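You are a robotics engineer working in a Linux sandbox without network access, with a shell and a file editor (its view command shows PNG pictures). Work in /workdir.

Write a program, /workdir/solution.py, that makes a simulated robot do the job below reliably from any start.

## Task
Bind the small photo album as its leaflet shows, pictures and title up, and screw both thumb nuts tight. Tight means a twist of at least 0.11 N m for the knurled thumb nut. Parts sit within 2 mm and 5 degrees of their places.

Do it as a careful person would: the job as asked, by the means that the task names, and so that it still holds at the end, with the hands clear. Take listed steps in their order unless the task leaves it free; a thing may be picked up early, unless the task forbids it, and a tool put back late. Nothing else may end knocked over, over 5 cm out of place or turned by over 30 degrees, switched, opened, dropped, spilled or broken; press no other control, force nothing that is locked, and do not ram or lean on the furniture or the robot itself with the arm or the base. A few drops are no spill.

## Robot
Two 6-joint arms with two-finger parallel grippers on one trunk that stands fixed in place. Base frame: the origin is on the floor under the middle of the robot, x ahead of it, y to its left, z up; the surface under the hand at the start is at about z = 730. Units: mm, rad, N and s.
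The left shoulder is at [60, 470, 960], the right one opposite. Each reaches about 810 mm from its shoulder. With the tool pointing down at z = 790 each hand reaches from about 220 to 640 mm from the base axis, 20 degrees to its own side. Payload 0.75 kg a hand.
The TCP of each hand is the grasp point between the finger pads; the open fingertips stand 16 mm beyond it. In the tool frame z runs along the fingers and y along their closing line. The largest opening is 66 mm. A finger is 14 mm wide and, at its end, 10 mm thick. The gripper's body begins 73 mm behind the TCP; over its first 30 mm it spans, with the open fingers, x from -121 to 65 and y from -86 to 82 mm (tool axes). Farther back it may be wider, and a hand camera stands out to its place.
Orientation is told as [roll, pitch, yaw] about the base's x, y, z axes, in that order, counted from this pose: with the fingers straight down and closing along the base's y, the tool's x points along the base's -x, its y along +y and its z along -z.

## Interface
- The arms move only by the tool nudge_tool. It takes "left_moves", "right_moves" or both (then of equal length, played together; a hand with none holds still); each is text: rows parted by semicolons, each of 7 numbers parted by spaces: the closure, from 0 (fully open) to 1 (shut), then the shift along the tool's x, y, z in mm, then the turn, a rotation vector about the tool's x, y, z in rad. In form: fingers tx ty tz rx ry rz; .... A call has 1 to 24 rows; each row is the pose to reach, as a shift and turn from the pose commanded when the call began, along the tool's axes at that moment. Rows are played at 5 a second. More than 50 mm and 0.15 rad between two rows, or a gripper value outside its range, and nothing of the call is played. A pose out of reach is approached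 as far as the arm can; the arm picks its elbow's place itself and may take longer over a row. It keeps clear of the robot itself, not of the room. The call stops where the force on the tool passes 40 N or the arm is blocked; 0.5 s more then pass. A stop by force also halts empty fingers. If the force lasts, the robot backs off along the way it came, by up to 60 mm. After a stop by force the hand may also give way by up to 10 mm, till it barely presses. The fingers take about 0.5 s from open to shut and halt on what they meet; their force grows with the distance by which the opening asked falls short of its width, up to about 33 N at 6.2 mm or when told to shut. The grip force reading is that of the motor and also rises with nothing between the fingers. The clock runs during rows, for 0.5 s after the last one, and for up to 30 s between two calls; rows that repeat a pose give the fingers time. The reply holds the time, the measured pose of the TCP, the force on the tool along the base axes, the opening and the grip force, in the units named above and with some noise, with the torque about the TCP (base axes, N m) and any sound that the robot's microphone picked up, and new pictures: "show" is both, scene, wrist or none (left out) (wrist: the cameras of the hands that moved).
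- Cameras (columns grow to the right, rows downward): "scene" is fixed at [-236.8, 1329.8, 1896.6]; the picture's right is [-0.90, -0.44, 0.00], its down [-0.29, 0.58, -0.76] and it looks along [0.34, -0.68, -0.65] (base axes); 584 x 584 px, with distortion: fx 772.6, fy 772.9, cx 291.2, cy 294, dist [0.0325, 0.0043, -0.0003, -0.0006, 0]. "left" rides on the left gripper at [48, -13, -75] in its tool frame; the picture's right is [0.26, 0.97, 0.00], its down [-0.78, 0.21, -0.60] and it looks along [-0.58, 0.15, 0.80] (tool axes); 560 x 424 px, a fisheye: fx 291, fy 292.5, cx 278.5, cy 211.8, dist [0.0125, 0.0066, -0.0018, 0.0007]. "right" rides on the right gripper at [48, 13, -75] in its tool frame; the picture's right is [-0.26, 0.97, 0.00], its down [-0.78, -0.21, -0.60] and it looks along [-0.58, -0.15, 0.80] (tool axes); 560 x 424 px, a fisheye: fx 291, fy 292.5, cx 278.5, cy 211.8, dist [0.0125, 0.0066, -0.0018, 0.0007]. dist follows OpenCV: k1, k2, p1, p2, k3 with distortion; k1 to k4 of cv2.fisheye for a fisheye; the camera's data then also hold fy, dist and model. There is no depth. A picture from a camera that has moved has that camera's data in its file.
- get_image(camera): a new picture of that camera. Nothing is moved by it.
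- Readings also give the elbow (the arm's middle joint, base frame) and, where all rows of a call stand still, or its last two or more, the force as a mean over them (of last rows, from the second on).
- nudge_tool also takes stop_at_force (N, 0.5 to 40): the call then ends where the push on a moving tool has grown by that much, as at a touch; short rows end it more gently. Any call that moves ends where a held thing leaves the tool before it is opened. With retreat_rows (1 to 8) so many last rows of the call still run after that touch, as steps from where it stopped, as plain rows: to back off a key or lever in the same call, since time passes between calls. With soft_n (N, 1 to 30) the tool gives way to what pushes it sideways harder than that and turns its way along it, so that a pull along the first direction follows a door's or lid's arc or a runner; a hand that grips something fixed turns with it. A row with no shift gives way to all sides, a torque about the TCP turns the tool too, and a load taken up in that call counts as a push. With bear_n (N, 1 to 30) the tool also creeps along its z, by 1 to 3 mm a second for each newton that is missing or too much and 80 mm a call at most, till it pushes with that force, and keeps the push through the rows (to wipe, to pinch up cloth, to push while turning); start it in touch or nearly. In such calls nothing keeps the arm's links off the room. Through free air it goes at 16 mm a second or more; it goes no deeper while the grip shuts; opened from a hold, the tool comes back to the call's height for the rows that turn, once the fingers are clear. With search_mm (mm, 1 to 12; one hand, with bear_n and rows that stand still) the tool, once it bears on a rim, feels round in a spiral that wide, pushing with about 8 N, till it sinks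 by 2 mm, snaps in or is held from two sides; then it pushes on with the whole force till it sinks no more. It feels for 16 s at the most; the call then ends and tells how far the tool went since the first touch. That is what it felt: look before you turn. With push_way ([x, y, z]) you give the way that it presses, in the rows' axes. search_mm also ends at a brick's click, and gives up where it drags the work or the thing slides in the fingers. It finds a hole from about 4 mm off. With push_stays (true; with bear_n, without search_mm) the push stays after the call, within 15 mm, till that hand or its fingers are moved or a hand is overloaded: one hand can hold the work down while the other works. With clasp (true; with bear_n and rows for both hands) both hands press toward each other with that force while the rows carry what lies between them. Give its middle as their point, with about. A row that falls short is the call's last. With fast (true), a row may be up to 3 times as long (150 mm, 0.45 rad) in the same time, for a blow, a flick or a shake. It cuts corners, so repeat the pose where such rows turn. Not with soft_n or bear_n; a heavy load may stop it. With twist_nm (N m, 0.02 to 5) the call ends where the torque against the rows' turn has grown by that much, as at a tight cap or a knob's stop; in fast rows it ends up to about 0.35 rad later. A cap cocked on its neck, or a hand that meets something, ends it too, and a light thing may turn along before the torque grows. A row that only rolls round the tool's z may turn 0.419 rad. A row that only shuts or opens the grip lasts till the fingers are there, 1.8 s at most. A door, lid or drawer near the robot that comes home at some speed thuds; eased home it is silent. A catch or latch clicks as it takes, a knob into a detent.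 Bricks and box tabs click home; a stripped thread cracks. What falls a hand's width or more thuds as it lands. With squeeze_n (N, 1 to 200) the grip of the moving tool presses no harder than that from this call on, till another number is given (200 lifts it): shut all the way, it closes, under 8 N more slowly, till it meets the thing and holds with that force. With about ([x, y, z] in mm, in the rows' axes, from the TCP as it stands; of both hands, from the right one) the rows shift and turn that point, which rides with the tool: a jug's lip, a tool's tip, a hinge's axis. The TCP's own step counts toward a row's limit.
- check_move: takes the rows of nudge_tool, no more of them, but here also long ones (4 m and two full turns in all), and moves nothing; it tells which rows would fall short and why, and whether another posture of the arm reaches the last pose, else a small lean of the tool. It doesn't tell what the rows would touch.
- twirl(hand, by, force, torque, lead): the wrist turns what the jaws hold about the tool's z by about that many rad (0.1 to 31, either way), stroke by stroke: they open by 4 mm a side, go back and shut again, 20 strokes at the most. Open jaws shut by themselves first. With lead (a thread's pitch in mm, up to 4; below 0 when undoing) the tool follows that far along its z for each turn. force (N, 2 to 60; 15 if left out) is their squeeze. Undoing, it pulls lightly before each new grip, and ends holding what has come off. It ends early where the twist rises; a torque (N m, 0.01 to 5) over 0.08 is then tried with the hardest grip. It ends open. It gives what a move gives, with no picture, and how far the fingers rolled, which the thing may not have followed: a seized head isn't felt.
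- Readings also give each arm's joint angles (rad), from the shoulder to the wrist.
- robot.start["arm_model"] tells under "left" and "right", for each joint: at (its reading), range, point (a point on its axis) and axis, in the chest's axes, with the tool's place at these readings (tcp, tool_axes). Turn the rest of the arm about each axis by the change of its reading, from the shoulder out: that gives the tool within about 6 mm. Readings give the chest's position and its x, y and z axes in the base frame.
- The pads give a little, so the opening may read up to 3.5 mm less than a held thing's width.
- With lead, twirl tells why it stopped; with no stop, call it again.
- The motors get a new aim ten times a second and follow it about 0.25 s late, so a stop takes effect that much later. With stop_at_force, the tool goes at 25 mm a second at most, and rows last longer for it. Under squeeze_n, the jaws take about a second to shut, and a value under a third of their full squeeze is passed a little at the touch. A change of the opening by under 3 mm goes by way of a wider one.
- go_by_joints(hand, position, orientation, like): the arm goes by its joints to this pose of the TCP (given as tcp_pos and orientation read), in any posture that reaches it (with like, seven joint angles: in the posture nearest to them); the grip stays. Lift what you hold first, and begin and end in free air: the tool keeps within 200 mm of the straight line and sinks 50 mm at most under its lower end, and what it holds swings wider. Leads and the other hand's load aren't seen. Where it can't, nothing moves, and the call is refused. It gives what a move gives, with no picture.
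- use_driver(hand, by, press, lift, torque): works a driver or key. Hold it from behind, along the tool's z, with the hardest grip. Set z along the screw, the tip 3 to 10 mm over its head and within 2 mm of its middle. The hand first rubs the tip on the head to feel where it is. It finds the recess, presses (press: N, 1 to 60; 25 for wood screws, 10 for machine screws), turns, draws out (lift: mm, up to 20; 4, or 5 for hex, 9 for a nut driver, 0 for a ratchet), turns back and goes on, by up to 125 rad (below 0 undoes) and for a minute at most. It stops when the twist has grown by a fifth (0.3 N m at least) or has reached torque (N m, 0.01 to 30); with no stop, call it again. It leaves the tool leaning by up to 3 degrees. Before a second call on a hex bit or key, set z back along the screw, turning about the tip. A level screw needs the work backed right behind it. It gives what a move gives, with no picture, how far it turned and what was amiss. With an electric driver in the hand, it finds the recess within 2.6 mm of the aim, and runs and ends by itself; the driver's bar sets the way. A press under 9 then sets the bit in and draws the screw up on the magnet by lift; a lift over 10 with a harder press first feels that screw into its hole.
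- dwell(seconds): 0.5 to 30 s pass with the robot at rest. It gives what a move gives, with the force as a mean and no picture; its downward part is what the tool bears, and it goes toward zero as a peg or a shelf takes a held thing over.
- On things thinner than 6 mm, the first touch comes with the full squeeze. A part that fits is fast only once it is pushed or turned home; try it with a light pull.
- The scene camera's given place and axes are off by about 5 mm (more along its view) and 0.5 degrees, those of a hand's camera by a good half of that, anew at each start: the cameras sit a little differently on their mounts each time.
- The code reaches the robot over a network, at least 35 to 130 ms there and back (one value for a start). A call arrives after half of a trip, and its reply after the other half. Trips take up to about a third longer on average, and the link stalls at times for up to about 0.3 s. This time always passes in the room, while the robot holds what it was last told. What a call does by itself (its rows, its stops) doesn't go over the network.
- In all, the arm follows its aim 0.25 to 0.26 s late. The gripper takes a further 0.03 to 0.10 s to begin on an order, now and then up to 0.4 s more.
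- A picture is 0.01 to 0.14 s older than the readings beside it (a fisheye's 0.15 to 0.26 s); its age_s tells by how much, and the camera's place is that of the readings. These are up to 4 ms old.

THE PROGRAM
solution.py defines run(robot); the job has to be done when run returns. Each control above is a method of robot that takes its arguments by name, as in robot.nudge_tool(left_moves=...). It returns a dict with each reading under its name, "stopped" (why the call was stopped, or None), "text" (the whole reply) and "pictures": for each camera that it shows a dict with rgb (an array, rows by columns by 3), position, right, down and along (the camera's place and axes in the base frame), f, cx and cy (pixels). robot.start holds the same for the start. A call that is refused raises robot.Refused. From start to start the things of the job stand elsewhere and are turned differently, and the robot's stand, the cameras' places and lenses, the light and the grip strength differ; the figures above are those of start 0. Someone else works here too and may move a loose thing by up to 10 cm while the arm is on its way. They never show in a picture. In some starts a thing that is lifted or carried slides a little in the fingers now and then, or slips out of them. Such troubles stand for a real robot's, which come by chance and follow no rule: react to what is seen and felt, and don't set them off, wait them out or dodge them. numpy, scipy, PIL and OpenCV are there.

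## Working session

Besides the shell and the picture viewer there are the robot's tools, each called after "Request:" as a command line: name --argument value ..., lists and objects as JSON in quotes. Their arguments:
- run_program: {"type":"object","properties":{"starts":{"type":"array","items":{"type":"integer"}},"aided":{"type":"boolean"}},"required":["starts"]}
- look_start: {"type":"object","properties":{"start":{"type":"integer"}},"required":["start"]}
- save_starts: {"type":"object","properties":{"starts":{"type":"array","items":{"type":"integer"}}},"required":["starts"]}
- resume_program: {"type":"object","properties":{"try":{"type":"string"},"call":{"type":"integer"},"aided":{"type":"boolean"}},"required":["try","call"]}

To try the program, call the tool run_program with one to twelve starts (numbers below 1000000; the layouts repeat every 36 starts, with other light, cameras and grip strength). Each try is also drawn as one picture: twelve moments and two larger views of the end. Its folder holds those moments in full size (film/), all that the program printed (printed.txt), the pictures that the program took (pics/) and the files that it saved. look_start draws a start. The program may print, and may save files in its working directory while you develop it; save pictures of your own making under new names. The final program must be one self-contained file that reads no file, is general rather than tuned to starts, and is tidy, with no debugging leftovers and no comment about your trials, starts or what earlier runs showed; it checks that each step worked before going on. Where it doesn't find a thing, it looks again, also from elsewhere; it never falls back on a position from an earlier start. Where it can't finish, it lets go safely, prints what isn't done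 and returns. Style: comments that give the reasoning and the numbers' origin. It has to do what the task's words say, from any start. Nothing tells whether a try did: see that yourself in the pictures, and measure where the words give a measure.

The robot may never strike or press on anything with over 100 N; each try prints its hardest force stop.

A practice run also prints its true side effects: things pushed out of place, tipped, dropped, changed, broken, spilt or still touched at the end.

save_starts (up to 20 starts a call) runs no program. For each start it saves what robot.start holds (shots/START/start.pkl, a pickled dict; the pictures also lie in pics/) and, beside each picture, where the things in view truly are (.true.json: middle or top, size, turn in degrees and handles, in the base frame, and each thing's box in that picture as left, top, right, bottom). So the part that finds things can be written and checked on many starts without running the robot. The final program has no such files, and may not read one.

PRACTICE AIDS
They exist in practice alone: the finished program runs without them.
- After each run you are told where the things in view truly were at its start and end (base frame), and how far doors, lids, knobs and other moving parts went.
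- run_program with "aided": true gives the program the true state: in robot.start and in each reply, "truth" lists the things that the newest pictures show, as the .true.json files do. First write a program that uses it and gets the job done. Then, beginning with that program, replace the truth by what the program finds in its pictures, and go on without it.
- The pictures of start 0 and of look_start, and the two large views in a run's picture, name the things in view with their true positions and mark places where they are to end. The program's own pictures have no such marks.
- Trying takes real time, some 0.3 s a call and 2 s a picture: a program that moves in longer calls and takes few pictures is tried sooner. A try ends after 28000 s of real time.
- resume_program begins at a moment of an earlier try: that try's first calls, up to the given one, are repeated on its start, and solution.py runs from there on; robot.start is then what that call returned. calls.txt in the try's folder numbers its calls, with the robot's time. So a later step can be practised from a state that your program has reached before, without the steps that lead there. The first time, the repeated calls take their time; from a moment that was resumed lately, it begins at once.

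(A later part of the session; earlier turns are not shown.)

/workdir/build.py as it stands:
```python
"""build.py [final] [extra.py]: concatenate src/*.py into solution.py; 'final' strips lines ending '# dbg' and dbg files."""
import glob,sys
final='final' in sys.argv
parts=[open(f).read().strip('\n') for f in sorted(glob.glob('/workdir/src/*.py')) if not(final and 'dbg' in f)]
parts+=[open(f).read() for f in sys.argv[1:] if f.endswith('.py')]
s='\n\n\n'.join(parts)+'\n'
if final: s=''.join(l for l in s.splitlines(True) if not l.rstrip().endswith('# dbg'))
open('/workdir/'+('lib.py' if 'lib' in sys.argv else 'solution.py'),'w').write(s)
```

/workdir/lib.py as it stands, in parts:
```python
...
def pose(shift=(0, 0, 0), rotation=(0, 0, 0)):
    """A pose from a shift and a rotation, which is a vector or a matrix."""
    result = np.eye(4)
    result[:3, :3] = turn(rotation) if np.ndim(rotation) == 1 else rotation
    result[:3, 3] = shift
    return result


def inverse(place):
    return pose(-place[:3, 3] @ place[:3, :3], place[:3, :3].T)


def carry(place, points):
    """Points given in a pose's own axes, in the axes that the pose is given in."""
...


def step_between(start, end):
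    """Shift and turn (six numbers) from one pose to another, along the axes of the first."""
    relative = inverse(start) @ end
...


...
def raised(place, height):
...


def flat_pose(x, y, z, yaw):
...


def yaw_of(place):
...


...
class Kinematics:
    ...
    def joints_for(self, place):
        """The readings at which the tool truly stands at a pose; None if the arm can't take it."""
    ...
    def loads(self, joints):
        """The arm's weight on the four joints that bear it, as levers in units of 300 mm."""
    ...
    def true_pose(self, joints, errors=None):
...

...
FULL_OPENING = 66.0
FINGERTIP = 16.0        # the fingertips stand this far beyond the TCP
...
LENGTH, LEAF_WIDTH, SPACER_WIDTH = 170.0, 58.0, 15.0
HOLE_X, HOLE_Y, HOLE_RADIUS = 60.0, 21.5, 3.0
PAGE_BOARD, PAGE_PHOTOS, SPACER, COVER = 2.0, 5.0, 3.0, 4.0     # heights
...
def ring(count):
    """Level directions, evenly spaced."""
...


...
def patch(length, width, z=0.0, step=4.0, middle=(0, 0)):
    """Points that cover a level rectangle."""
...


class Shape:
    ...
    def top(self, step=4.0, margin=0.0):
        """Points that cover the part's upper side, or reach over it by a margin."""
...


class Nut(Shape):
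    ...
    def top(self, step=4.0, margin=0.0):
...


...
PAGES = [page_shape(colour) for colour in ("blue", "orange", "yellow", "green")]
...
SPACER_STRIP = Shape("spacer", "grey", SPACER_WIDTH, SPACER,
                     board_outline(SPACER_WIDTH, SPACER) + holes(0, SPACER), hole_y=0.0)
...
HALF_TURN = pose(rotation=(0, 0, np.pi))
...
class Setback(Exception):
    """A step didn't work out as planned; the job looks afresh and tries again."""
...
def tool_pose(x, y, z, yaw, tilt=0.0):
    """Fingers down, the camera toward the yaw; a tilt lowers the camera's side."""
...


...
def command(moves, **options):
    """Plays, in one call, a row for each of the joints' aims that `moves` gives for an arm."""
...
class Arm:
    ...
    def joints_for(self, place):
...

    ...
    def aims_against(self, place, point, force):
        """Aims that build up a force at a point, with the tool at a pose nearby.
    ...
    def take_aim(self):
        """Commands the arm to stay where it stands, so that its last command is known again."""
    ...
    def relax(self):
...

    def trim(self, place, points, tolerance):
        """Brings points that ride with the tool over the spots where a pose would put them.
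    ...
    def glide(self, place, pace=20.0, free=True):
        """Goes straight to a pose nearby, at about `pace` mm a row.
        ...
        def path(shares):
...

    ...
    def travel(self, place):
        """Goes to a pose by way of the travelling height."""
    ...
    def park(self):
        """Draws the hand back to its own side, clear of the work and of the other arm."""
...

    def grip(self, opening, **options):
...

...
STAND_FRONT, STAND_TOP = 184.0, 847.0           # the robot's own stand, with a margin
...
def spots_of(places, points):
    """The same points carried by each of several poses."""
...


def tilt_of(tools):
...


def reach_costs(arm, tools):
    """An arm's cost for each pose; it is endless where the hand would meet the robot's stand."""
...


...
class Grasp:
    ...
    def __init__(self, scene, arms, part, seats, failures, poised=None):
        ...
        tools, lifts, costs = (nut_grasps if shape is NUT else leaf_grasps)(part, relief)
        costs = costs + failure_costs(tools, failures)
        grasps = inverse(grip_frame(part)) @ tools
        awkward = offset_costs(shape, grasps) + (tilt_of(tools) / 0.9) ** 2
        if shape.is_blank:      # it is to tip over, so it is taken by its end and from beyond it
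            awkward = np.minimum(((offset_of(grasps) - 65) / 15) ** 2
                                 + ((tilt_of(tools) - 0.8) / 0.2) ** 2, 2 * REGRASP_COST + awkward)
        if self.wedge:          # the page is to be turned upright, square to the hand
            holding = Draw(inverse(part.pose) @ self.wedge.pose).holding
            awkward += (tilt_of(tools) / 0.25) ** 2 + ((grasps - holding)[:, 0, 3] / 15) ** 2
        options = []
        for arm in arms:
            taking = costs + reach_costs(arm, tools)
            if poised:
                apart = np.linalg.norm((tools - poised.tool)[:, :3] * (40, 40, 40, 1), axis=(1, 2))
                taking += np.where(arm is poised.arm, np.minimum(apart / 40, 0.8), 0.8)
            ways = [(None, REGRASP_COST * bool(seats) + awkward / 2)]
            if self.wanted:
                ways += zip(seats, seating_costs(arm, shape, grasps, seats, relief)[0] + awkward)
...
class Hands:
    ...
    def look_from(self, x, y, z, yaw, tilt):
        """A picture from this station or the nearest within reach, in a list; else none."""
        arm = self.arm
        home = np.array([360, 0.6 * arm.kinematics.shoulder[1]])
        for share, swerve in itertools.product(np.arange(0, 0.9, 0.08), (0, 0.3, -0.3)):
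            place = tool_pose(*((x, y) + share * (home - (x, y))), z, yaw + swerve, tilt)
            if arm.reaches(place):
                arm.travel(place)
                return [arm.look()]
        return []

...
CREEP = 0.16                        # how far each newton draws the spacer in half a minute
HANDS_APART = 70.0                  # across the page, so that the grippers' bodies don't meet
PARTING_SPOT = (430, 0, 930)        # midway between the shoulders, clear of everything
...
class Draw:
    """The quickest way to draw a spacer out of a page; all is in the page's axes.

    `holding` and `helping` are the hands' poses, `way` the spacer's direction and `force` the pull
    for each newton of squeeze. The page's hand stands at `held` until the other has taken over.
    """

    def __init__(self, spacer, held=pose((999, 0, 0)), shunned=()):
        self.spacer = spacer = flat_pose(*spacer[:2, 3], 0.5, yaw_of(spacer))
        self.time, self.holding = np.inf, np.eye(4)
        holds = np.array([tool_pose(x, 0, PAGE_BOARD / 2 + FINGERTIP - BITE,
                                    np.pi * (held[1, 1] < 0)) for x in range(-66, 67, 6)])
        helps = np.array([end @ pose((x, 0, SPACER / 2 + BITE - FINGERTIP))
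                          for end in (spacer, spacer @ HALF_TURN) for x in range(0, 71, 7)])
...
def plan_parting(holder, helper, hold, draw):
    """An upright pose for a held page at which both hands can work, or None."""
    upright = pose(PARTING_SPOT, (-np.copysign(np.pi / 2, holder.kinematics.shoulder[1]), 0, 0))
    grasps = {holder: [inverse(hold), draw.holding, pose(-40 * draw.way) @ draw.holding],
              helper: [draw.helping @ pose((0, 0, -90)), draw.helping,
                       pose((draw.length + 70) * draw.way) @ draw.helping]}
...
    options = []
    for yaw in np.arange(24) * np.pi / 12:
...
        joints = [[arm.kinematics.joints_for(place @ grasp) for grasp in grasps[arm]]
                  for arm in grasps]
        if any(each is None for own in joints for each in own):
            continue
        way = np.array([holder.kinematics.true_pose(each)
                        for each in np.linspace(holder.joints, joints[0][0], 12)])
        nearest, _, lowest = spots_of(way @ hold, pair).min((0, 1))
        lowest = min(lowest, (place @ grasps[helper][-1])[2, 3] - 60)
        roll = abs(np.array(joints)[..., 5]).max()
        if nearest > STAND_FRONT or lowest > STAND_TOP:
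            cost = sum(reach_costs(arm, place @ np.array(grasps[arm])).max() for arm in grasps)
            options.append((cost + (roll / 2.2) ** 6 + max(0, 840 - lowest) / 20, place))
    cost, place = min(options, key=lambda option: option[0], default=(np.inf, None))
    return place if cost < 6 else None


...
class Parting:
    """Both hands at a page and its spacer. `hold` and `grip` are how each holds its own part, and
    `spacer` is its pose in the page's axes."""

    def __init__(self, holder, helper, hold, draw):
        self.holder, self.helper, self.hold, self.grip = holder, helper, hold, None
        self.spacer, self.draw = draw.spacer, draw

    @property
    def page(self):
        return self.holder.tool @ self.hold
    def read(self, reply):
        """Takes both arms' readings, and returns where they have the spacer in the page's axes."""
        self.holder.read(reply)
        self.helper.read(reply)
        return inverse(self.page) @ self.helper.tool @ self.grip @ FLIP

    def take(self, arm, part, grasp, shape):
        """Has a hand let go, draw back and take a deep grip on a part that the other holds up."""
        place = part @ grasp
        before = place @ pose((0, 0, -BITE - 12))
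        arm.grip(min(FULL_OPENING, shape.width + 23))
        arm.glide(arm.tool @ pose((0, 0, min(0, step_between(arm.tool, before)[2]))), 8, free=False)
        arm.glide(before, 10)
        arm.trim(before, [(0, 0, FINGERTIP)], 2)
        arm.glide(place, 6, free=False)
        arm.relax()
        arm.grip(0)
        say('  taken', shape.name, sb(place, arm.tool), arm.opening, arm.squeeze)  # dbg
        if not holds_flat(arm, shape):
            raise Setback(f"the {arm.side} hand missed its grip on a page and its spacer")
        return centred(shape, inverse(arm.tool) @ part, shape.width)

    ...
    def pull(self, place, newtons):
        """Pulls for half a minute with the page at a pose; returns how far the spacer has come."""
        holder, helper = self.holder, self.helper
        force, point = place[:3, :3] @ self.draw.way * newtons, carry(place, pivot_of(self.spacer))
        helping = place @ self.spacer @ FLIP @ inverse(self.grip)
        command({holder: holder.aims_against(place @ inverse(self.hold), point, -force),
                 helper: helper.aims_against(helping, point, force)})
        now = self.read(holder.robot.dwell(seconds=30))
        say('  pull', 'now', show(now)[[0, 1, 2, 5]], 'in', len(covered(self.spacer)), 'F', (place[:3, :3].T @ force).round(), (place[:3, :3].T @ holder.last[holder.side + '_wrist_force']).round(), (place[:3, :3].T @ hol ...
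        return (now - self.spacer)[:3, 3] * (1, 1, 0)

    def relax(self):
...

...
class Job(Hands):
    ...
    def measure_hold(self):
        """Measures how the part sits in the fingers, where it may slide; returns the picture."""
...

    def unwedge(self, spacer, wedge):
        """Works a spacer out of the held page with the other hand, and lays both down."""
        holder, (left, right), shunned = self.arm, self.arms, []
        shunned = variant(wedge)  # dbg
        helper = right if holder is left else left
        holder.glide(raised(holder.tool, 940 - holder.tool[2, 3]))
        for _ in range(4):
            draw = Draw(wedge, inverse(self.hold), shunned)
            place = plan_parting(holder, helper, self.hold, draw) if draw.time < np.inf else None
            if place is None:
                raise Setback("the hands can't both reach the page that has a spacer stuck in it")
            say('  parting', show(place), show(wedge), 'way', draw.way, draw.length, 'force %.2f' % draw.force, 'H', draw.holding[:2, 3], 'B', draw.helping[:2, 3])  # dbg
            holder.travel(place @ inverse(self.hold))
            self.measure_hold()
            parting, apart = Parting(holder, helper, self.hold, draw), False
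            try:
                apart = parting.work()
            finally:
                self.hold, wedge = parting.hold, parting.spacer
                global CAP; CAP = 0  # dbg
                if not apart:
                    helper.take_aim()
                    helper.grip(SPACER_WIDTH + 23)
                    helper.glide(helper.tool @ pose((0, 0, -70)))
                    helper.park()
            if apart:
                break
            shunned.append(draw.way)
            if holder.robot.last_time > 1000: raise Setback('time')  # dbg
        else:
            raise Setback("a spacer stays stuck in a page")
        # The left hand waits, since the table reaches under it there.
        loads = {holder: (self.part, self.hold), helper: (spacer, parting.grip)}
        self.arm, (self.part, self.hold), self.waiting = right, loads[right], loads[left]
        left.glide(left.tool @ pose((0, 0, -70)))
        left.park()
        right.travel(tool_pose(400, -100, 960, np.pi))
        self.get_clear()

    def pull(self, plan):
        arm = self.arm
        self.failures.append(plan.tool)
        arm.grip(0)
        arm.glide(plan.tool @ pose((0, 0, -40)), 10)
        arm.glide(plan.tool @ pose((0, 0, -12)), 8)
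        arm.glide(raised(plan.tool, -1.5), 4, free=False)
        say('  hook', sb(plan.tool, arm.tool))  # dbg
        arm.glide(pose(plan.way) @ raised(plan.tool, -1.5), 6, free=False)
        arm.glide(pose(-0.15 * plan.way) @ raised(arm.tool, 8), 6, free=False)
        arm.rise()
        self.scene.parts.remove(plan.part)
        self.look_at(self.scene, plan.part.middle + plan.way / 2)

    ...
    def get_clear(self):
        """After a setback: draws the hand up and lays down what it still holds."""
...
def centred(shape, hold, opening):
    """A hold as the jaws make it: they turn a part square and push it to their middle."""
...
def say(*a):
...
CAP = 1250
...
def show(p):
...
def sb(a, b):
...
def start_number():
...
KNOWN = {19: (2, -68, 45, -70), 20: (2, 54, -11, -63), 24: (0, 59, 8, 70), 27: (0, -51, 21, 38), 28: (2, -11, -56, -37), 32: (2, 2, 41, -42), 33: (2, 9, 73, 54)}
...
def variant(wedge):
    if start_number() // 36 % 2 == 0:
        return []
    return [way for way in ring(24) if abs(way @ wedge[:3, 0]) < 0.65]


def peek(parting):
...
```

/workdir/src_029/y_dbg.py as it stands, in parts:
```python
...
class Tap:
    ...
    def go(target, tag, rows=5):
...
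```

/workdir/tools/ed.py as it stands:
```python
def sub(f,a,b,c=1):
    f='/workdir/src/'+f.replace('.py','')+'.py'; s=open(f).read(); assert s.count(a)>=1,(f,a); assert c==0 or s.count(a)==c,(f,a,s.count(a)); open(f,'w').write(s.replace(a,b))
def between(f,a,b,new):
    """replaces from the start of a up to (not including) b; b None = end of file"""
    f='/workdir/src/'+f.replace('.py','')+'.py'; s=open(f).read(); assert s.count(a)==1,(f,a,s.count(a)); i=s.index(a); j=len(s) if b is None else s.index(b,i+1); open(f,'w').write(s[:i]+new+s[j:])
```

View /tmp/a.png

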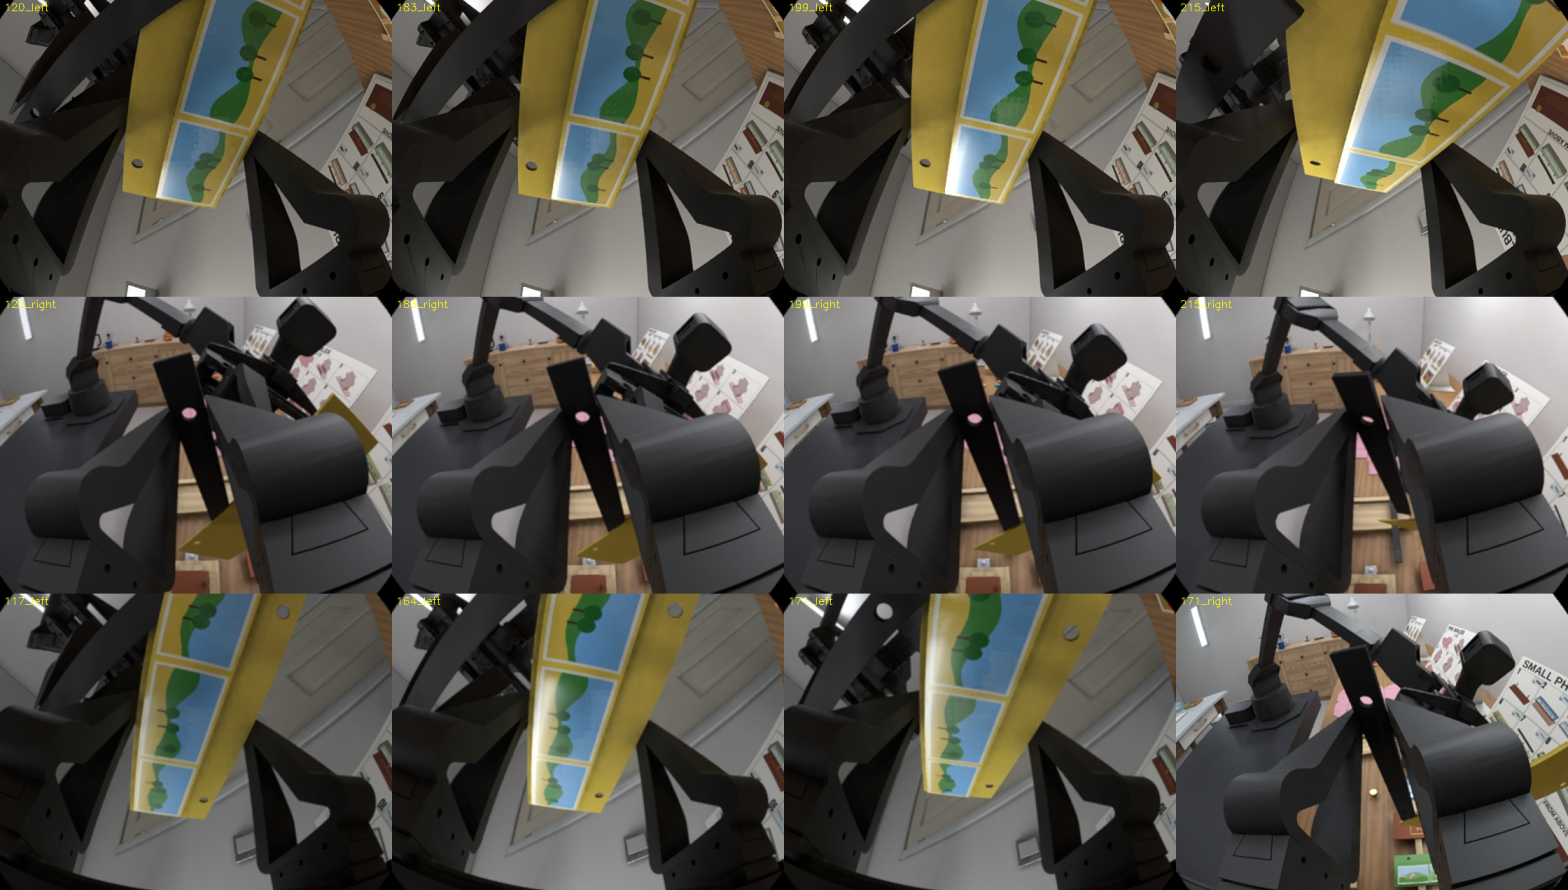

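```bash
cd /workdir
cat > src/jj_parting.py <<'EOF'
# -------------------------------------------------------------------- a spacer stuck in a page
# A spacer may be jammed between a page's board and its photos, faster than the pads can hold.
# But it creeps under a steady pull, by up to 0.1 mm a second at 20 N. So the hands draw it out
# patiently, in the air, facing each other with the page upright between them.

# What a grip bears for long, for each newton of its squeeze: a pull, and the moments (mm) with
# which a page and a spacer twist the jaws open. These are about 60 % of the limits.
PULL, PAGE_MOMENT, SPACER_MOMENT = 0.6, 23.0, 16.0
BITE = 12.0                         # how far the fingertips reach past what they hold
HANDS_APART = 70.0                  # across the page, so that the grippers' bodies don't meet
PARTING_SPOT = (430, 0, 930)        # midway between the shoulders, clear of everything
FLIP = pose((0, 0, SPACER), (np.pi, 0, 0))      # a spacer's two sides are alike
SPACER_BODY = patch(LENGTH, SPACER_WIDTH, SPACER / 2, 2)


def under_photos(points):
    return (abs(points[..., :2] - (0, -9.25)) < (81, 17.75)).all(-1)


def pivot_of(spacer):
    """Where the jam holds a spacer that has this pose in the page's axes."""
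    points = carry(spacer, SPACER_BODY)
    nearest = np.clip(points, (-81, -27, PAGE_BOARD), (81, 8.5, PAGE_BOARD))
    apart = np.linalg.norm((points - nearest)[:, :2], axis=1)
    return nearest[apart < apart.min() + 0.5].mean(0)


def pull_borne(holding, helping, pivot, way):
    """The pull for each newton of squeeze. The jam bears no moment for long, so the grips do."""
    on_page, on_spacer = (abs(np.cross(tool[..., :3, 3] - pivot, way)[..., 2])
                          for tool in (holding, helping))
    return 1 / np.maximum(on_page / PAGE_MOMENT, np.maximum(on_spacer / SPACER_MOMENT, 1 / PULL))


class Draw:
    """The quickest way to draw a spacer out of a page; all is in the page's axes.

    `holding` and `helping` are the hands' poses and `way` is the spacer's direction. The page's
    hand stands at `held` until the other has taken over.
    """

    def __init__(self, spacer, held=pose((999, 0, 0)), shunned=()):
        self.spacer = spacer = flat_pose(*spacer[:2, 3], 0.5, yaw_of(spacer))
        self.cost, self.helping = np.inf, spacer
        holds = np.array([tool_pose(x, 0, PAGE_BOARD / 2 + FINGERTIP - BITE,
                                    np.pi * (held[1, 1] > 0)) for x in range(-72, 73, 6)])
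        helps = np.array([end @ pose((x, 0, SPACER / 2 + BITE - FINGERTIP))
                          for end in (spacer, spacer @ HALF_TURN) for x in range(4, 75, 7)])
        helps = helps[np.linalg.norm((helps - held)[:, :2, 3], axis=1) > HANDS_APART]
        for way in ring(24):
            if len(helps) and all(way @ other < 0.8 for other in shunned):
                costs, length = self.costs(holds, helps, way)
                i, j = np.unravel_index(costs.argmin(), costs.shape)
                if costs[i, j] < self.cost:
                    self.cost, self.length, self.way = costs[i, j], length, way
                    self.holding, self.helping = holds[i], helps[j]

    def costs(self, holds, helps, way):
        """The cost of a direction for each pair of poses, and how far the spacer must go."""
        shifts = np.arange(0, 300, 4)[:, None] * way
        bodies = carry(self.spacer, SPACER_BODY) + shifts[:, None]
        count = max(1, np.cumprod(under_photos(bodies).any(1)).sum())
        shifts, bodies = shifts[:count], bodies[:count]
        pivots = np.array([pivot_of(pose(shift) @ self.spacer) for shift in shifts])
        costs = (1 / pull_borne(holds[:, None, None], helps[:, None], pivots, way)).sum(2) + 8
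        # A part that is pushed rather than pulled buckles in the jaws, as the jam's grip narrows.
        outward = helps[:, :3, 0]
        costs *= 3 - way[0] * np.tanh((pivots[-1, 0] - holds[:, :1, 3]) / 20) - outward @ way
        # A hand near its part's end has little to spare if it slips.
        costs *= 1 + (holds[:, :1, 3] / 85) ** 6 + (
            np.linalg.norm((helps - self.spacer)[:, :2, 3], axis=1) / 85) ** 6
        # The hands keep clear of each other, and each of the other's part.
        jutting = bodies[(28 < abs(bodies[..., 1])) & (abs(bodies[..., 1]) < 50), 0]
        fingers = spots_of(helps, patch(22, 62))[:, None] + shifts[:, None]
        apart = holds[:, None, None, :3, 3] - helps[:, None, :3, 3] - shifts
        possible = ((abs(holds[:, :1, 3] - jutting).min(1, initial=99) > 16)[:, None]
                    & (abs(fingers[..., :2]) > (88, 32)).any(3).all((1, 2))
                    & (np.linalg.norm(apart, axis=3).min(2) > HANDS_APART))
        # The rim of a hole in the spacer catches on the photos' edge.
        for side in (-1, 1):
            inside = under_photos(bodies[:, side * SPACER_BODY[:, 0] > HOLE_X - 8]).any(1)
            possible &= inside[0] or not inside.any()
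        return np.where(possible, costs, np.inf), 4 * count


def plan_parting(holder, helper, hold, draw):
    """An upright pose for a held page at which both hands can work, or None."""
    upright = pose(PARTING_SPOT, (-np.copysign(np.pi / 2, holder.kinematics.shoulder[1]), 0, 0))
    grasps = {holder: [inverse(hold), draw.holding, pose(-40 * draw.way) @ draw.holding],
              helper: [draw.helping @ pose((0, 0, -90)), draw.helping,
                       pose((draw.length + 70) * draw.way) @ draw.helping]}
    pair = np.vstack([PAGES[0].top(90), carry(draw.spacer, SPACER_STRIP.top(90))])
    options = []
    for yaw in np.arange(24) * np.pi / 12:
        place = upright @ flat_pose(0, 0, 0, yaw) @ pose(-pivot_of(draw.spacer))
        joints = [[arm.kinematics.joints_for(place @ grasp) for grasp in grasps[arm]]
                  for arm in grasps]
        if any(each is None for own in joints for each in own):
            continue
        way = np.array([holder.kinematics.true_pose(each)
                        for each in np.linspace(holder.joints, joints[0][0], 12)])
        nearest, _, lowest = spots_of(way @ hold, pair).min((0, 1))
        lowest = min(lowest, (place @ grasps[helper][-1])[2, 3] - 60)
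        roll = abs(np.array(joints)[..., 5]).max()
        if nearest > STAND_FRONT or lowest > STAND_TOP:
            cost = sum(reach_costs(arm, place @ np.array(grasps[arm])).max() for arm in grasps)
            options.append((cost + (roll / 2.2) ** 6 + max(0, 840 - lowest) / 20, place))
    cost, place = min(options, key=lambda option: option[0], default=(np.inf, None))
    return place if cost < 6 else None


def has_hold_of(arm, shape):
    """Whether a hand has a part across its width, if need be askew or by a page's photos."""
    return arm.opening > 0.5 * shape.width


class Parting:
    """Both hands at a page and its spacer. `hold` and `grip` are how each holds its own part, and
    `spacer` is its pose in the page's axes."""

    def __init__(self, holder, helper, hold, draw):
        self.holder, self.helper, self.hold, self.grip = holder, helper, hold, None
        self.spacer, self.draw = draw.spacer, draw

    @property
    def page(self):
        return self.holder.tool @ self.hold

    def read(self, reply):
        """Takes both arms' readings, and returns where they have the spacer in the page's axes."""
        self.holder.read(reply)
        self.helper.read(reply)
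        return inverse(self.page) @ self.helper.tool @ self.grip @ FLIP

    def take(self, arm, part, grasp, shape):
        """Has a hand let go, draw back and take a deep grip on a part that the other holds up."""
        place = part @ grasp
        before = place @ pose((0, 0, -BITE - 12))
        arm.grip(min(FULL_OPENING, shape.width + 23))
        arm.glide(arm.tool @ pose((0, 0, min(0, step_between(arm.tool, before)[2]))), 8, free=False)
        arm.glide(before, 10)
        arm.trim(before, [(0, 0, FINGERTIP)], 2)
        arm.glide(place, 6, free=False)
        arm.relax()
        arm.grip(0)
        say('  taken', shape.name, sb(place, arm.tool), arm.opening, arm.squeeze)  # dbg
        if abs(arm.opening - shape.width) > 4:
            raise Setback(f"the {arm.side} hand missed its grip on a page and its spacer")
        return centred(shape, inverse(arm.tool) @ part, shape.width)

    def take_spacer(self):
        grasp = inverse(self.draw.spacer @ FLIP) @ self.draw.helping
        self.grip = self.take(self.helper, self.page @ self.spacer @ FLIP, grasp, SPACER_STRIP)
        self.spacer = self.read(self.helper.last)

    def take_page(self):
        page = self.helper.tool @ self.grip @ FLIP @ inverse(self.spacer)
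        self.hold = self.take(self.holder, page, self.draw.holding, PAGES[0])
        self.spacer = self.read(self.holder.last)

    def pull(self, place, squeeze, seconds):
        """Pulls for a while, with the page at a pose. Returns how far the spacer has come for each
        newton, and whether the arms have found nothing to pull against."""
        holder, helper, pivot = self.holder, self.helper, pivot_of(self.spacer)
        holding, helping = inverse(self.hold), self.spacer @ FLIP @ inverse(self.grip)
        newtons = squeeze * pull_borne(holding, helping, pivot, self.draw.way)
        way, point = place[:3, :3] @ self.draw.way, carry(place, pivot)
        command({holder: holder.aims_against(place @ holding, point, -newtons * way),
                 helper: helper.aims_against(place @ helping, point, newtons * way)})
        now = self.read(holder.robot.dwell(seconds=seconds))
        step = (now - self.spacer)[:3, 3] * (1, 1, 0)
        self.spacer = pose(step) @ self.spacer
        tension = np.subtract(*(arm.last[arm.side + "_wrist_force"] for arm in (holder, helper)))
        say('  pull', show(now)[[0, 1, 2, 5]], under_photos(carry(now, SPACER_BODY)).sum(), 'F %.0f' % newtons, (place[:3, :3].T @ tension / 2).round(), holder.opening, helper.opening)  # dbg
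        return step @ self.draw.way / newtons, tension @ way / 2 < 0.4 * newtons

    def work(self):
        """Goes on till the hands come apart, and returns True; or till the spacer stalls."""
        holder, helper = self.holder, self.helper
        helper.grip(SPACER_WIDTH + 23)
        helper.travel(self.page @ self.draw.helping @ pose((0, 0, -90)))
        self.take_spacer()
        self.take_page()
        peek(self)  # dbg
        place, squeeze, paces, leapt = self.page, min(holder.squeeze, helper.squeeze), [], False
        # In half a minute a newton draws the spacer by 0.05 to 0.16 mm.
        while len(paces) < 5 or len(paces) < 80 and np.mean(paces[-4:]) > 0.012:
            pace, slack = self.pull(place, squeeze, 2 if leapt else 30)
            if len(paces) % 6 == 5 or pace > 0.5: peek(self)  # dbg
            if not has_hold_of(holder, PAGES[0]):
                helper.relax()
                self.take_page()
            elif not has_hold_of(helper, SPACER_STRIP):
                raise Setback("the stuck spacer has slipped from the fingers")
            elif leapt and slack:
                return True
            # A leap may also be a slip in the jaws, which a weaker pull then doesn't repeat.
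            leapt = pace > 0.8
            squeeze *= 0.8 if leapt else 1
            paces.append(pace)
        peek(self)  # dbg
        return False
EOF
PYTHONPATH=tools python - <<'EOF'
from ed import *
between('k_job','    def unwedge(self, spacer, wedge):','    def pull(self, plan):','''    def unwedge(self, spacer, wedge):
        """Works a spacer out of the held page with the other hand, and lays both down."""
        holder, (left, right), shunned = self.arm, self.arms, []
        shunned = variant(wedge)  # dbg
        helper = right if holder is left else left
        holder.glide(raised(holder.tool, 940 - holder.tool[2, 3]))
        while True:
            draw = Draw(wedge, inverse(self.hold), shunned)
            place = plan_parting(holder, helper, self.hold, draw) if draw.cost < np.inf else None
            if place is None or len(shunned) > 2:
                raise Setback("a spacer stays stuck in a page")
            say('  parting', show(place), show(wedge), 'way', draw.way, draw.length, 'H', draw.holding[:2, 3], 'B', draw.helping[:2, 3])  # dbg
            holder.travel(place @ inverse(self.hold))
            self.measure_hold()
            parting, apart = Parting(holder, helper, self.hold, draw), False
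            try:
                apart = parting.work()
            finally:
                global CAP; CAP = 0  # dbg
                self.hold, wedge = parting.hold, parting.spacer
                for arm in self.arms:
                    arm.take_aim()
                if apart or not has_hold_of(holder, PAGES[0]) or holder.squeeze < 10:
                    self.draw_apart({holder: (self.part, self.hold), helper: (spacer, parting.grip)})
                else:
                    helper.grip(SPACER_WIDTH + 23)
                    helper.glide(helper.tool @ pose((0, 0, -70)))
                    helper.park()
            if apart:
                return self.get_clear()
            shunned.append(draw.way)
            if holder.robot.last_time > 1000: raise Setback('time')  # dbg

    def draw_apart(self, loads):
        """Takes the hands away from each other, and measures how each holds its load by now.

        The left hand is the one to wait, since the table reaches under it where it parks.
        """
        left, right = self.arms
        for arm in self.arms:
            self.arm, (self.part, self.hold) = arm, loads[arm]
            with contextlib.suppress(Setback):
                arm.glide(arm.tool @ pose((0, 0, -70)))
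                left.park() if arm is left else right.travel(tool_pose(400, -100, 960, np.pi))
                self.measure_hold()
            arm.take_aim()
            if arm is left:
                self.waiting = self.part, self.hold

''')
sub('i_planning','''            holding = Draw(inverse(part.pose) @ self.wedge.pose).holding
            awkward += (tilt_of(tools) / 0.25) ** 2 + ((grasps - holding)[:, 0, 3] / 15) ** 2
''','''            helping = Draw(inverse(part.pose) @ self.wedge.pose).helping
            near = np.linalg.norm((grasps - helping)[:, :2, 3], axis=1) < HANDS_APART + 5
            awkward += (tilt_of(tools) / 0.25) ** 2 + 8 * near
''')
sub('y_dbg','''    if start_number() // 36 % 2 == 0:
        return []
    return [way for way in ring(24) if abs(way @ wedge[:3, 0]) < 0.65]''','''    return []''')
EOF
python build.py lib; cat > exp/w5.py <<'EOF'
import sys; sys.path.insert(0,'/workdir/exp')
from off import *
np.set_printoptions(precision=2,suppress=True,linewidth=200)
import time
for k,(c,x,y,yaw) in lib.KNOWN.items():
    w=flat_pose(x,y,0.5,np.radians(yaw)); sh=[]
    for _ in range(3):
        t=time.time(); d=Draw(w,shunned=sh)
        if d.cost==np.inf: print(k,'none'); break
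        print(k,'pivot',pivot_of(w)[:2],'way',d.way[:2],d.length,'F %.1f'%(33*pull_borne(d.holding,d.helping,pivot_of(w),d.way)),'H',d.holding[0,3],'B',d.helping[:2,3],'at %.0f'%np.linalg.norm((d.helping-w)[:2,3]),'cost %.0f'%d.cost,'%.1f s'%(time.time()-t)); sh.append(d.way)
EOF
cd exp; OMP_NUM_THREADS=1 python w5.py
```

```text
19 pivot [-48.22  -9.28] way [-0.26  0.97] 48 F 19.8 H -12.0 B [-71.76  55.34] at 11 cost 49 0.4 s
19 pivot [-48.22  -9.28] way [-0.87  0.5 ] 60 F 11.9 H 12.0 B [-71.76  55.34] at 11 cost 76 0.4 s
19 pivot [-48.22  -9.28] way [-0.97 -0.26] 48 F 7.7 H 12.0 B [-71.76  55.34] at 11 cost 114 0.3 s
20 pivot [53.1  -9.24] way [ 0.97 -0.26] 56 F 14.8 H -12.0 B [ 74.88 -51.99] at 46 cost 66 0.4 s
20 pivot [53.1  -9.24] way [0.87 0.5 ] 40 F 9.6 H -12.0 B [ 78.06 -58.22] at 53 cost 92 0.4 s
20 none
24 pivot [52.66 -9.33] way [0.97 0.26] 52 F 10.0 H -12.0 B [74.73 51.23] at 46 cost 86 0.5 s
24 pivot [52.66 -9.33] way [ 0.71 -0.71] 44 F 12.0 H -12.0 B [ 36.08 -54.96] at 67 cost 103 0.4 s
24 none
27 pivot [-72.06   1.42] way [-1.  0.] 28 F 19.8 H 18.0 B [-109.31  -24.56] at 74 cost 36 0.4 s
27 pivot [-72.06   1.42] way [-0.71  0.71] 16 F 11.8 H 18.0 B [-109.31  -24.56] at 74 cost 60 0.4 s
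27 pivot [-72.06   1.42] way [0. 1.] 24 F 6.7 H 30.0 B [ 7.31 66.56] at 74 cost 135 0.3 s
28 pivot [-62.94 -15.71] way [ 0.26 -0.97] 32 F 9.6 H 12.0 B [  8.97 -71.05] at 25 cost 94 0.4 s
28 pivot [-62.94 -15.71] way [-0.87 -0.5 ] 28 F 6.8 H 24.0 B [  3.38 -66.83] at 18 cost 106 0.4 s
28 pivot [-62.94 -15.71] way [ 0.87 -0.5 ] 60 F 13.3 H 24.0 B [  3.38 -66.83] at 18 cost 123 0.3 s
32 pivot [51.1  -4.15] way [-0.71  0.71] 44 F 19.8 H 54.0 B [-21.78  62.41] at 32 cost 40 0.5 s
32 pivot [51.1  -4.15] way [0. 1.] 32 F 7.2 H -54.0 B [-21.78  62.41] at 32 cost 118 0.4 s
32 pivot [51.1  -4.15] way [0.71 0.71] 36 F 5.4 H -54.0 B [-21.78  62.41] at 32 cost 169 0.3 s
33 pivot [-36.92   5.46] way [0.71 0.71] 16 F 19.8 H -54.0 B [11.35 76.24] at 4 cost 22 0.4 s
33 pivot [-36.92   5.46] way [0. 1.] 12 F 10.9 H 18.0 B [11.35 76.24] at 4 cost 37 0.4 s
33 pivot [-36.92   5.46] way [-0.87  0.5 ] 20 F 7.5 H 30.0 B [ 2.53 64.1 ] at 11 cost 62 0.4 s
```

```bash
cd /workdir; for k in 168 171 212; do echo == $k; sed -n '/WEDGE/,$p' runs/032_start$k/say.txt | grep -v "trim\|scene:\|  pull\|truth\|down \[\|closed" | cut -c1-170 | sed 's/  */ /g' | head -44; done; grep -h "pull\|truth" runs/032_start171/say.txt | cut -c1-150 | sed 's/  */ /g'
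```

```text
== 168
[54 34s] WEDGE blue page [59.5 6.7 0.6 -0.6 -1.1 69.3] (59, 8, 70) True
[56 36s] PLAN Grasp blue page left cost 12.6 at [534.6 237.9 740.1 -2.8 -3.5 90.4] n379 off 15 tilt 2 ask 0 lift 9.1 
[62 40s] anew Grasp blue page left cost 9.8 at [535. 237.6 740.9 -1.4 -3.7 90.3] n272 off 15 tilt 1 ask 0 lift 7.3 
[71 40s] ! nudge_tool stopped in row 5 (left hand): the held thing left the tool; the commanded pose is now the measured one []
[71 40s] SETBACK the arm was stopped in row 5 (left hand): the held thing left the tool; the commanded pose is now the measured one
[81 44s] PLAN Grasp blue page left cost 10.8 at [523.3 237.7 740.7 -2.2 -3.7 89.9] n341 off -15 tilt -1 ask 0 lift 7.8 
[87 47s] anew Grasp blue page left cost 10.9 at [523.5 237.8 740.4 -1.8 -3.7 89.9] n215 off -15 tilt -1 ask 0 lift 7.9 
[95 47s] SETBACK the fingers missed the blue page
[106 51s] PLAN Grasp blue page left cost 11.7 at [516. 237.7 740.7 -2.2 -3.7 90.9] n343 off 15 tilt 1 ask -0 lift 7.8 
[113 54s] anew Grasp blue page left cost 11.4 at [516.7 237.3 740.8 -1.5 -3.5 90.7] n256 off 15 tilt 1 ask -0 lift 7.5 
[122 54s] hold [ 0.5 -3.4 1.1 0.5 -0.7 0.1] n84 0.68 33.7
[122 54s] rider? spacer up 38 0.60 down 11 0.17
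[123 56s] parting [461.4 -2. 974.4 90. 45. 180. ] [59.7 7.1 1.4 0.2 0. 69.7] way [0.71 0.71 0. ] 84 force 0.65 H [12. 0.] B [76.7 53.03]
[126 56s] hold [-0.2 -0. -0.3 -0.3 0.1 -0. ] n86 0.70 33.7
[135 56s] taken spacer [-0.8 -2.1 -0.1 0.2 0.2 0.8] 13.9 30.4
[140 57s] ! nudge_tool None ['heard: thud, thud']
[143 57s] SETBACK the arm was out of reach
== 171
[55 32s] WEDGE blue page [-51.6 21.9 0.5 -3.3 -0. 37.6] (-51, 21, 38) False
[56 33s] PLAN Grasp blue page left cost 5.0 at [314.2 204.8 747. -0.1 -1.1 15.4] n441 off 15 tilt 14 ask 0 lift 1.2 
[63 36s] anew Grasp blue page left cost 5.2 at [314.2 203.8 745.9 -0.8 -1.1 15.2] n245 off 15 tilt 14 ask 0 lift 2.7 
[71 36s] hold [ 0.4 -0.3 1. 1. -0.3 0.2] n118 0.73 56.7
[71 36s] rider? spacer up 8 0.11 down 25 0.40
[71 36s] rider? spacer up 7 0.09 down 15 0.21
[71 36s] rider? spacer up 29 0.38 down 0 0.00
[72 37s] SETBACK the hands can't both reach the page that has a spacer stuck in it
[78 38s] hold [ 0.2 0. 0. -0. -0.1 0. ] n116 0.72 56.7
[92 41s] PLAN Grasp blue page left cost 4.4 at [520.2 122.1 744.6 -1.1 0. 165.1] n144 off 15 tilt -15 ask -0 lift 1.4 
[99 43s] anew Grasp spacer left cost 1.9 at [565. 87.5 745. 4.1 0.5 22.7] n99 off 25 tilt 29 ask -4 lift 3.2 
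[99 43s] PLAN Grasp spacer left cost 1.1 at [565. 87.5 745. 4.1 0.5 22.7] n99 off 25 tilt 29 ask -4 lift 3.2 
[107 45s] anew Grasp spacer left cost 0.9 at [565.8 88.3 746.1 3.5 1.1 22.5] n119 off 25 tilt 29 ask -4 lift 2.0 
[117 45s] hold [ 1.5 0.7 1.6 0. -4. 0.7] n45 0.60 13.5
[117 45s] rider? blue page up 4 0.08 down 46 0.52
[121 46s] hold [ 0.7 -0. -0.2 0. 0.2 -0. ] n39 0.52 13.5
[127 46s] PLAN Grasp blue page left cost 4.5 at [521.7 122. 744.3 -0.5 -0.1 165.4] n127 off 65 tilt -0 ask -0 lift 0.0 
[134 48s] anew Grasp blue page left cost 4.5 at [521.5 122.1 743.7 -0. -0.2 165.1] n317 off 65 tilt -0 ask -0 lift 0.0 
[142 48s] hold [-1.2 0.8 1.2 -0.1 0.5 -0.9] n134 0.81 57.3
[144 49s] ! nudge_tool stopped in row 1 (left hand): the held thing left the tool; the commanded pose is now the measured one []
[144 49s] SETBACK the arm was stopped in row 1 (left hand): the held thing left the tool; the commanded pose is now the measured one
[153 52s] PLAN Grasp blue page left cost 0.6 at [486.3 135.4 744.6 -2.5 6.8 166.5] n432 off 25 tilt -3 ask -0 lift 0.0 direct
[159 54s] anew Grasp blue page left cost 0.6 at [486.6 135.8 743.9 -1.9 7.3 166.5] n324 off 25 tilt -3 ask -0 lift 0.0 direct
[167 54s] hold [-0.6 -0. 0.6 0.8 0.1 -0.3] n146 0.81 56.7
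[171 54s] hold [-0.3 0. -0.1 -0.2 0.1 -0. ] n139 0.77 56.7
[174 54s] hold [ 0.1 -0. 0.2 0.2 -0.1 0. ] n145 0.81 56.7
[176 54s] over [-0.1 -0.3 1.9 0.2 0. -0.2]
[178 55s] hold [-0. 0. -0. 0. 0. -0.] n144 0.80 56.7
[178 55s] in [ -0.8 -1. -10.9 0.2 0. -0. ] [-10.8 -10.84] lift 3.8
[186 55s] PLACED blue page (array([-0.2, 0.1, -1.5, -0.6, -0. , -0.2]), 323, np.float64(0.82))
[186 55s] DONE blue page
[186 55s] PLAN Grasp spacer left cost 0.6 at [400.9 183.2 745.2 -8.5 0.5 69.2] n110 off 15 tilt 5 ask -8 lift 0.0 direct
[194 57s] anew Grasp spacer left cost 1.0 at [400.7 182.7 745.4 -7.8 1.4 68.8] n152 off 15 tilt 6 ask -8 lift 0.0 direct
[205 57s] hold [ 0.3 -0.3 -0.7 -0. -0.9 -0.1] n54 0.75 13.8
[209 58s] hold [ 0.1 -0. -0. -0. 0.1 -0. ] n51 0.71 13.8
[212 58s] hold [-0.1 0. -0.1 -0. -0.2 0. ] n50 0.70 13.8
[212 58s] over [-0.1 0.3 3.6 0.1 -0.2 -0.2]
[214 58s] hold [ 0.1 0.1 0.4 -0. 0. 0. ] n46 0.64 13.8
[214 58s] in [ 0.3 0.3 -10.3 0.1 -0.2 -0.2] [-10.49 -10.14] lift 5.7
[222 58s] PLACED spacer (array([-0.1, -0.3, -1.1, -1.4, 0.2, -0. ]), 158, np.float64(0.76))
[222 58s] DONE spacer
[222 58s] search for orange page
== 212
[62 36s] WEDGE yellow page [ 2.3 39.3 0.9 5.2 2.5 -42.2] (2, 41, -42) True
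[63 36s] PLAN Grasp spacer left cost 0.3 at [438.9 159.5 749.3 17.5 0.1 91. ] n180 off 45 tilt -0 ask -17 lift 0.0 
[69 39s] anew Grasp spacer left cost 0.4 at [438.4 160. 747.8 16.8 0.1 91.1] n115 off 45 tilt -0 ask -17 lift 0.0 
[77 39s] hold [ 0.4 -0. -1. 0. -1.5 -0.5] n16 0.22 13.9
[77 39s] hold [ 0.2 2.2 4.1 -0. -5.8 1.2] n21 0.20 13.9
[77 39s] SETBACK the spacer isn't to be seen in the fingers
[83 40s] hold [ 0.3 -0.1 -0.8 0. -1.6 -0.4] n49 0.67 13.9
[98 45s] PLAN Grasp yellow page left cost 4.8 at [477. 240.4 748.7 -2.7 0.8 136. ] n163 off -35 tilt 1 ask -0 lift 0.0 
[104 47s] anew Grasp yellow page left cost 4.8 at [477.7 240.3 747.9 -0.4 0.4 136. ] n198 off -35 tilt 0 ask -0 lift 0.2 
[115 47s] hold [-0.5 -0.2 0.7 1.5 -0.1 0. ] n80 0.70 57.0
[115 47s] rider? spacer up 42 0.77 down 28 0.37
[116 50s] parting [451.6 -2. 976.6 90. 60. 180. ] [ 2.3 40.3 0.9 20.4 -0.8 -42. ] way [-0.71 0.71 0. ] 45 force 0.46 H [-36. 0.] B [-34.17 73.07]
[119 50s] hold [ 0.1 -0.1 -0.7 -0.3 0.7 -0.2] n76 0.66 57.0
[128 50s] taken spacer [-1. 0.2 -1. 0.1 -0.5 -0.1] 14.3 33.2
[136 50s] taken blue page [-1.4 0.2 0.1 -0.1 -0.4 0.1] 56.8 33.1
[197 53s] hold [-1.3 0.2 -3.2 0. 1.4 0.2] n39 0.54 14.1
[210 54s] hold [-5.1 0.5 3.9 -1.8 -7.3 0.8] n119 0.67 56.9
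```

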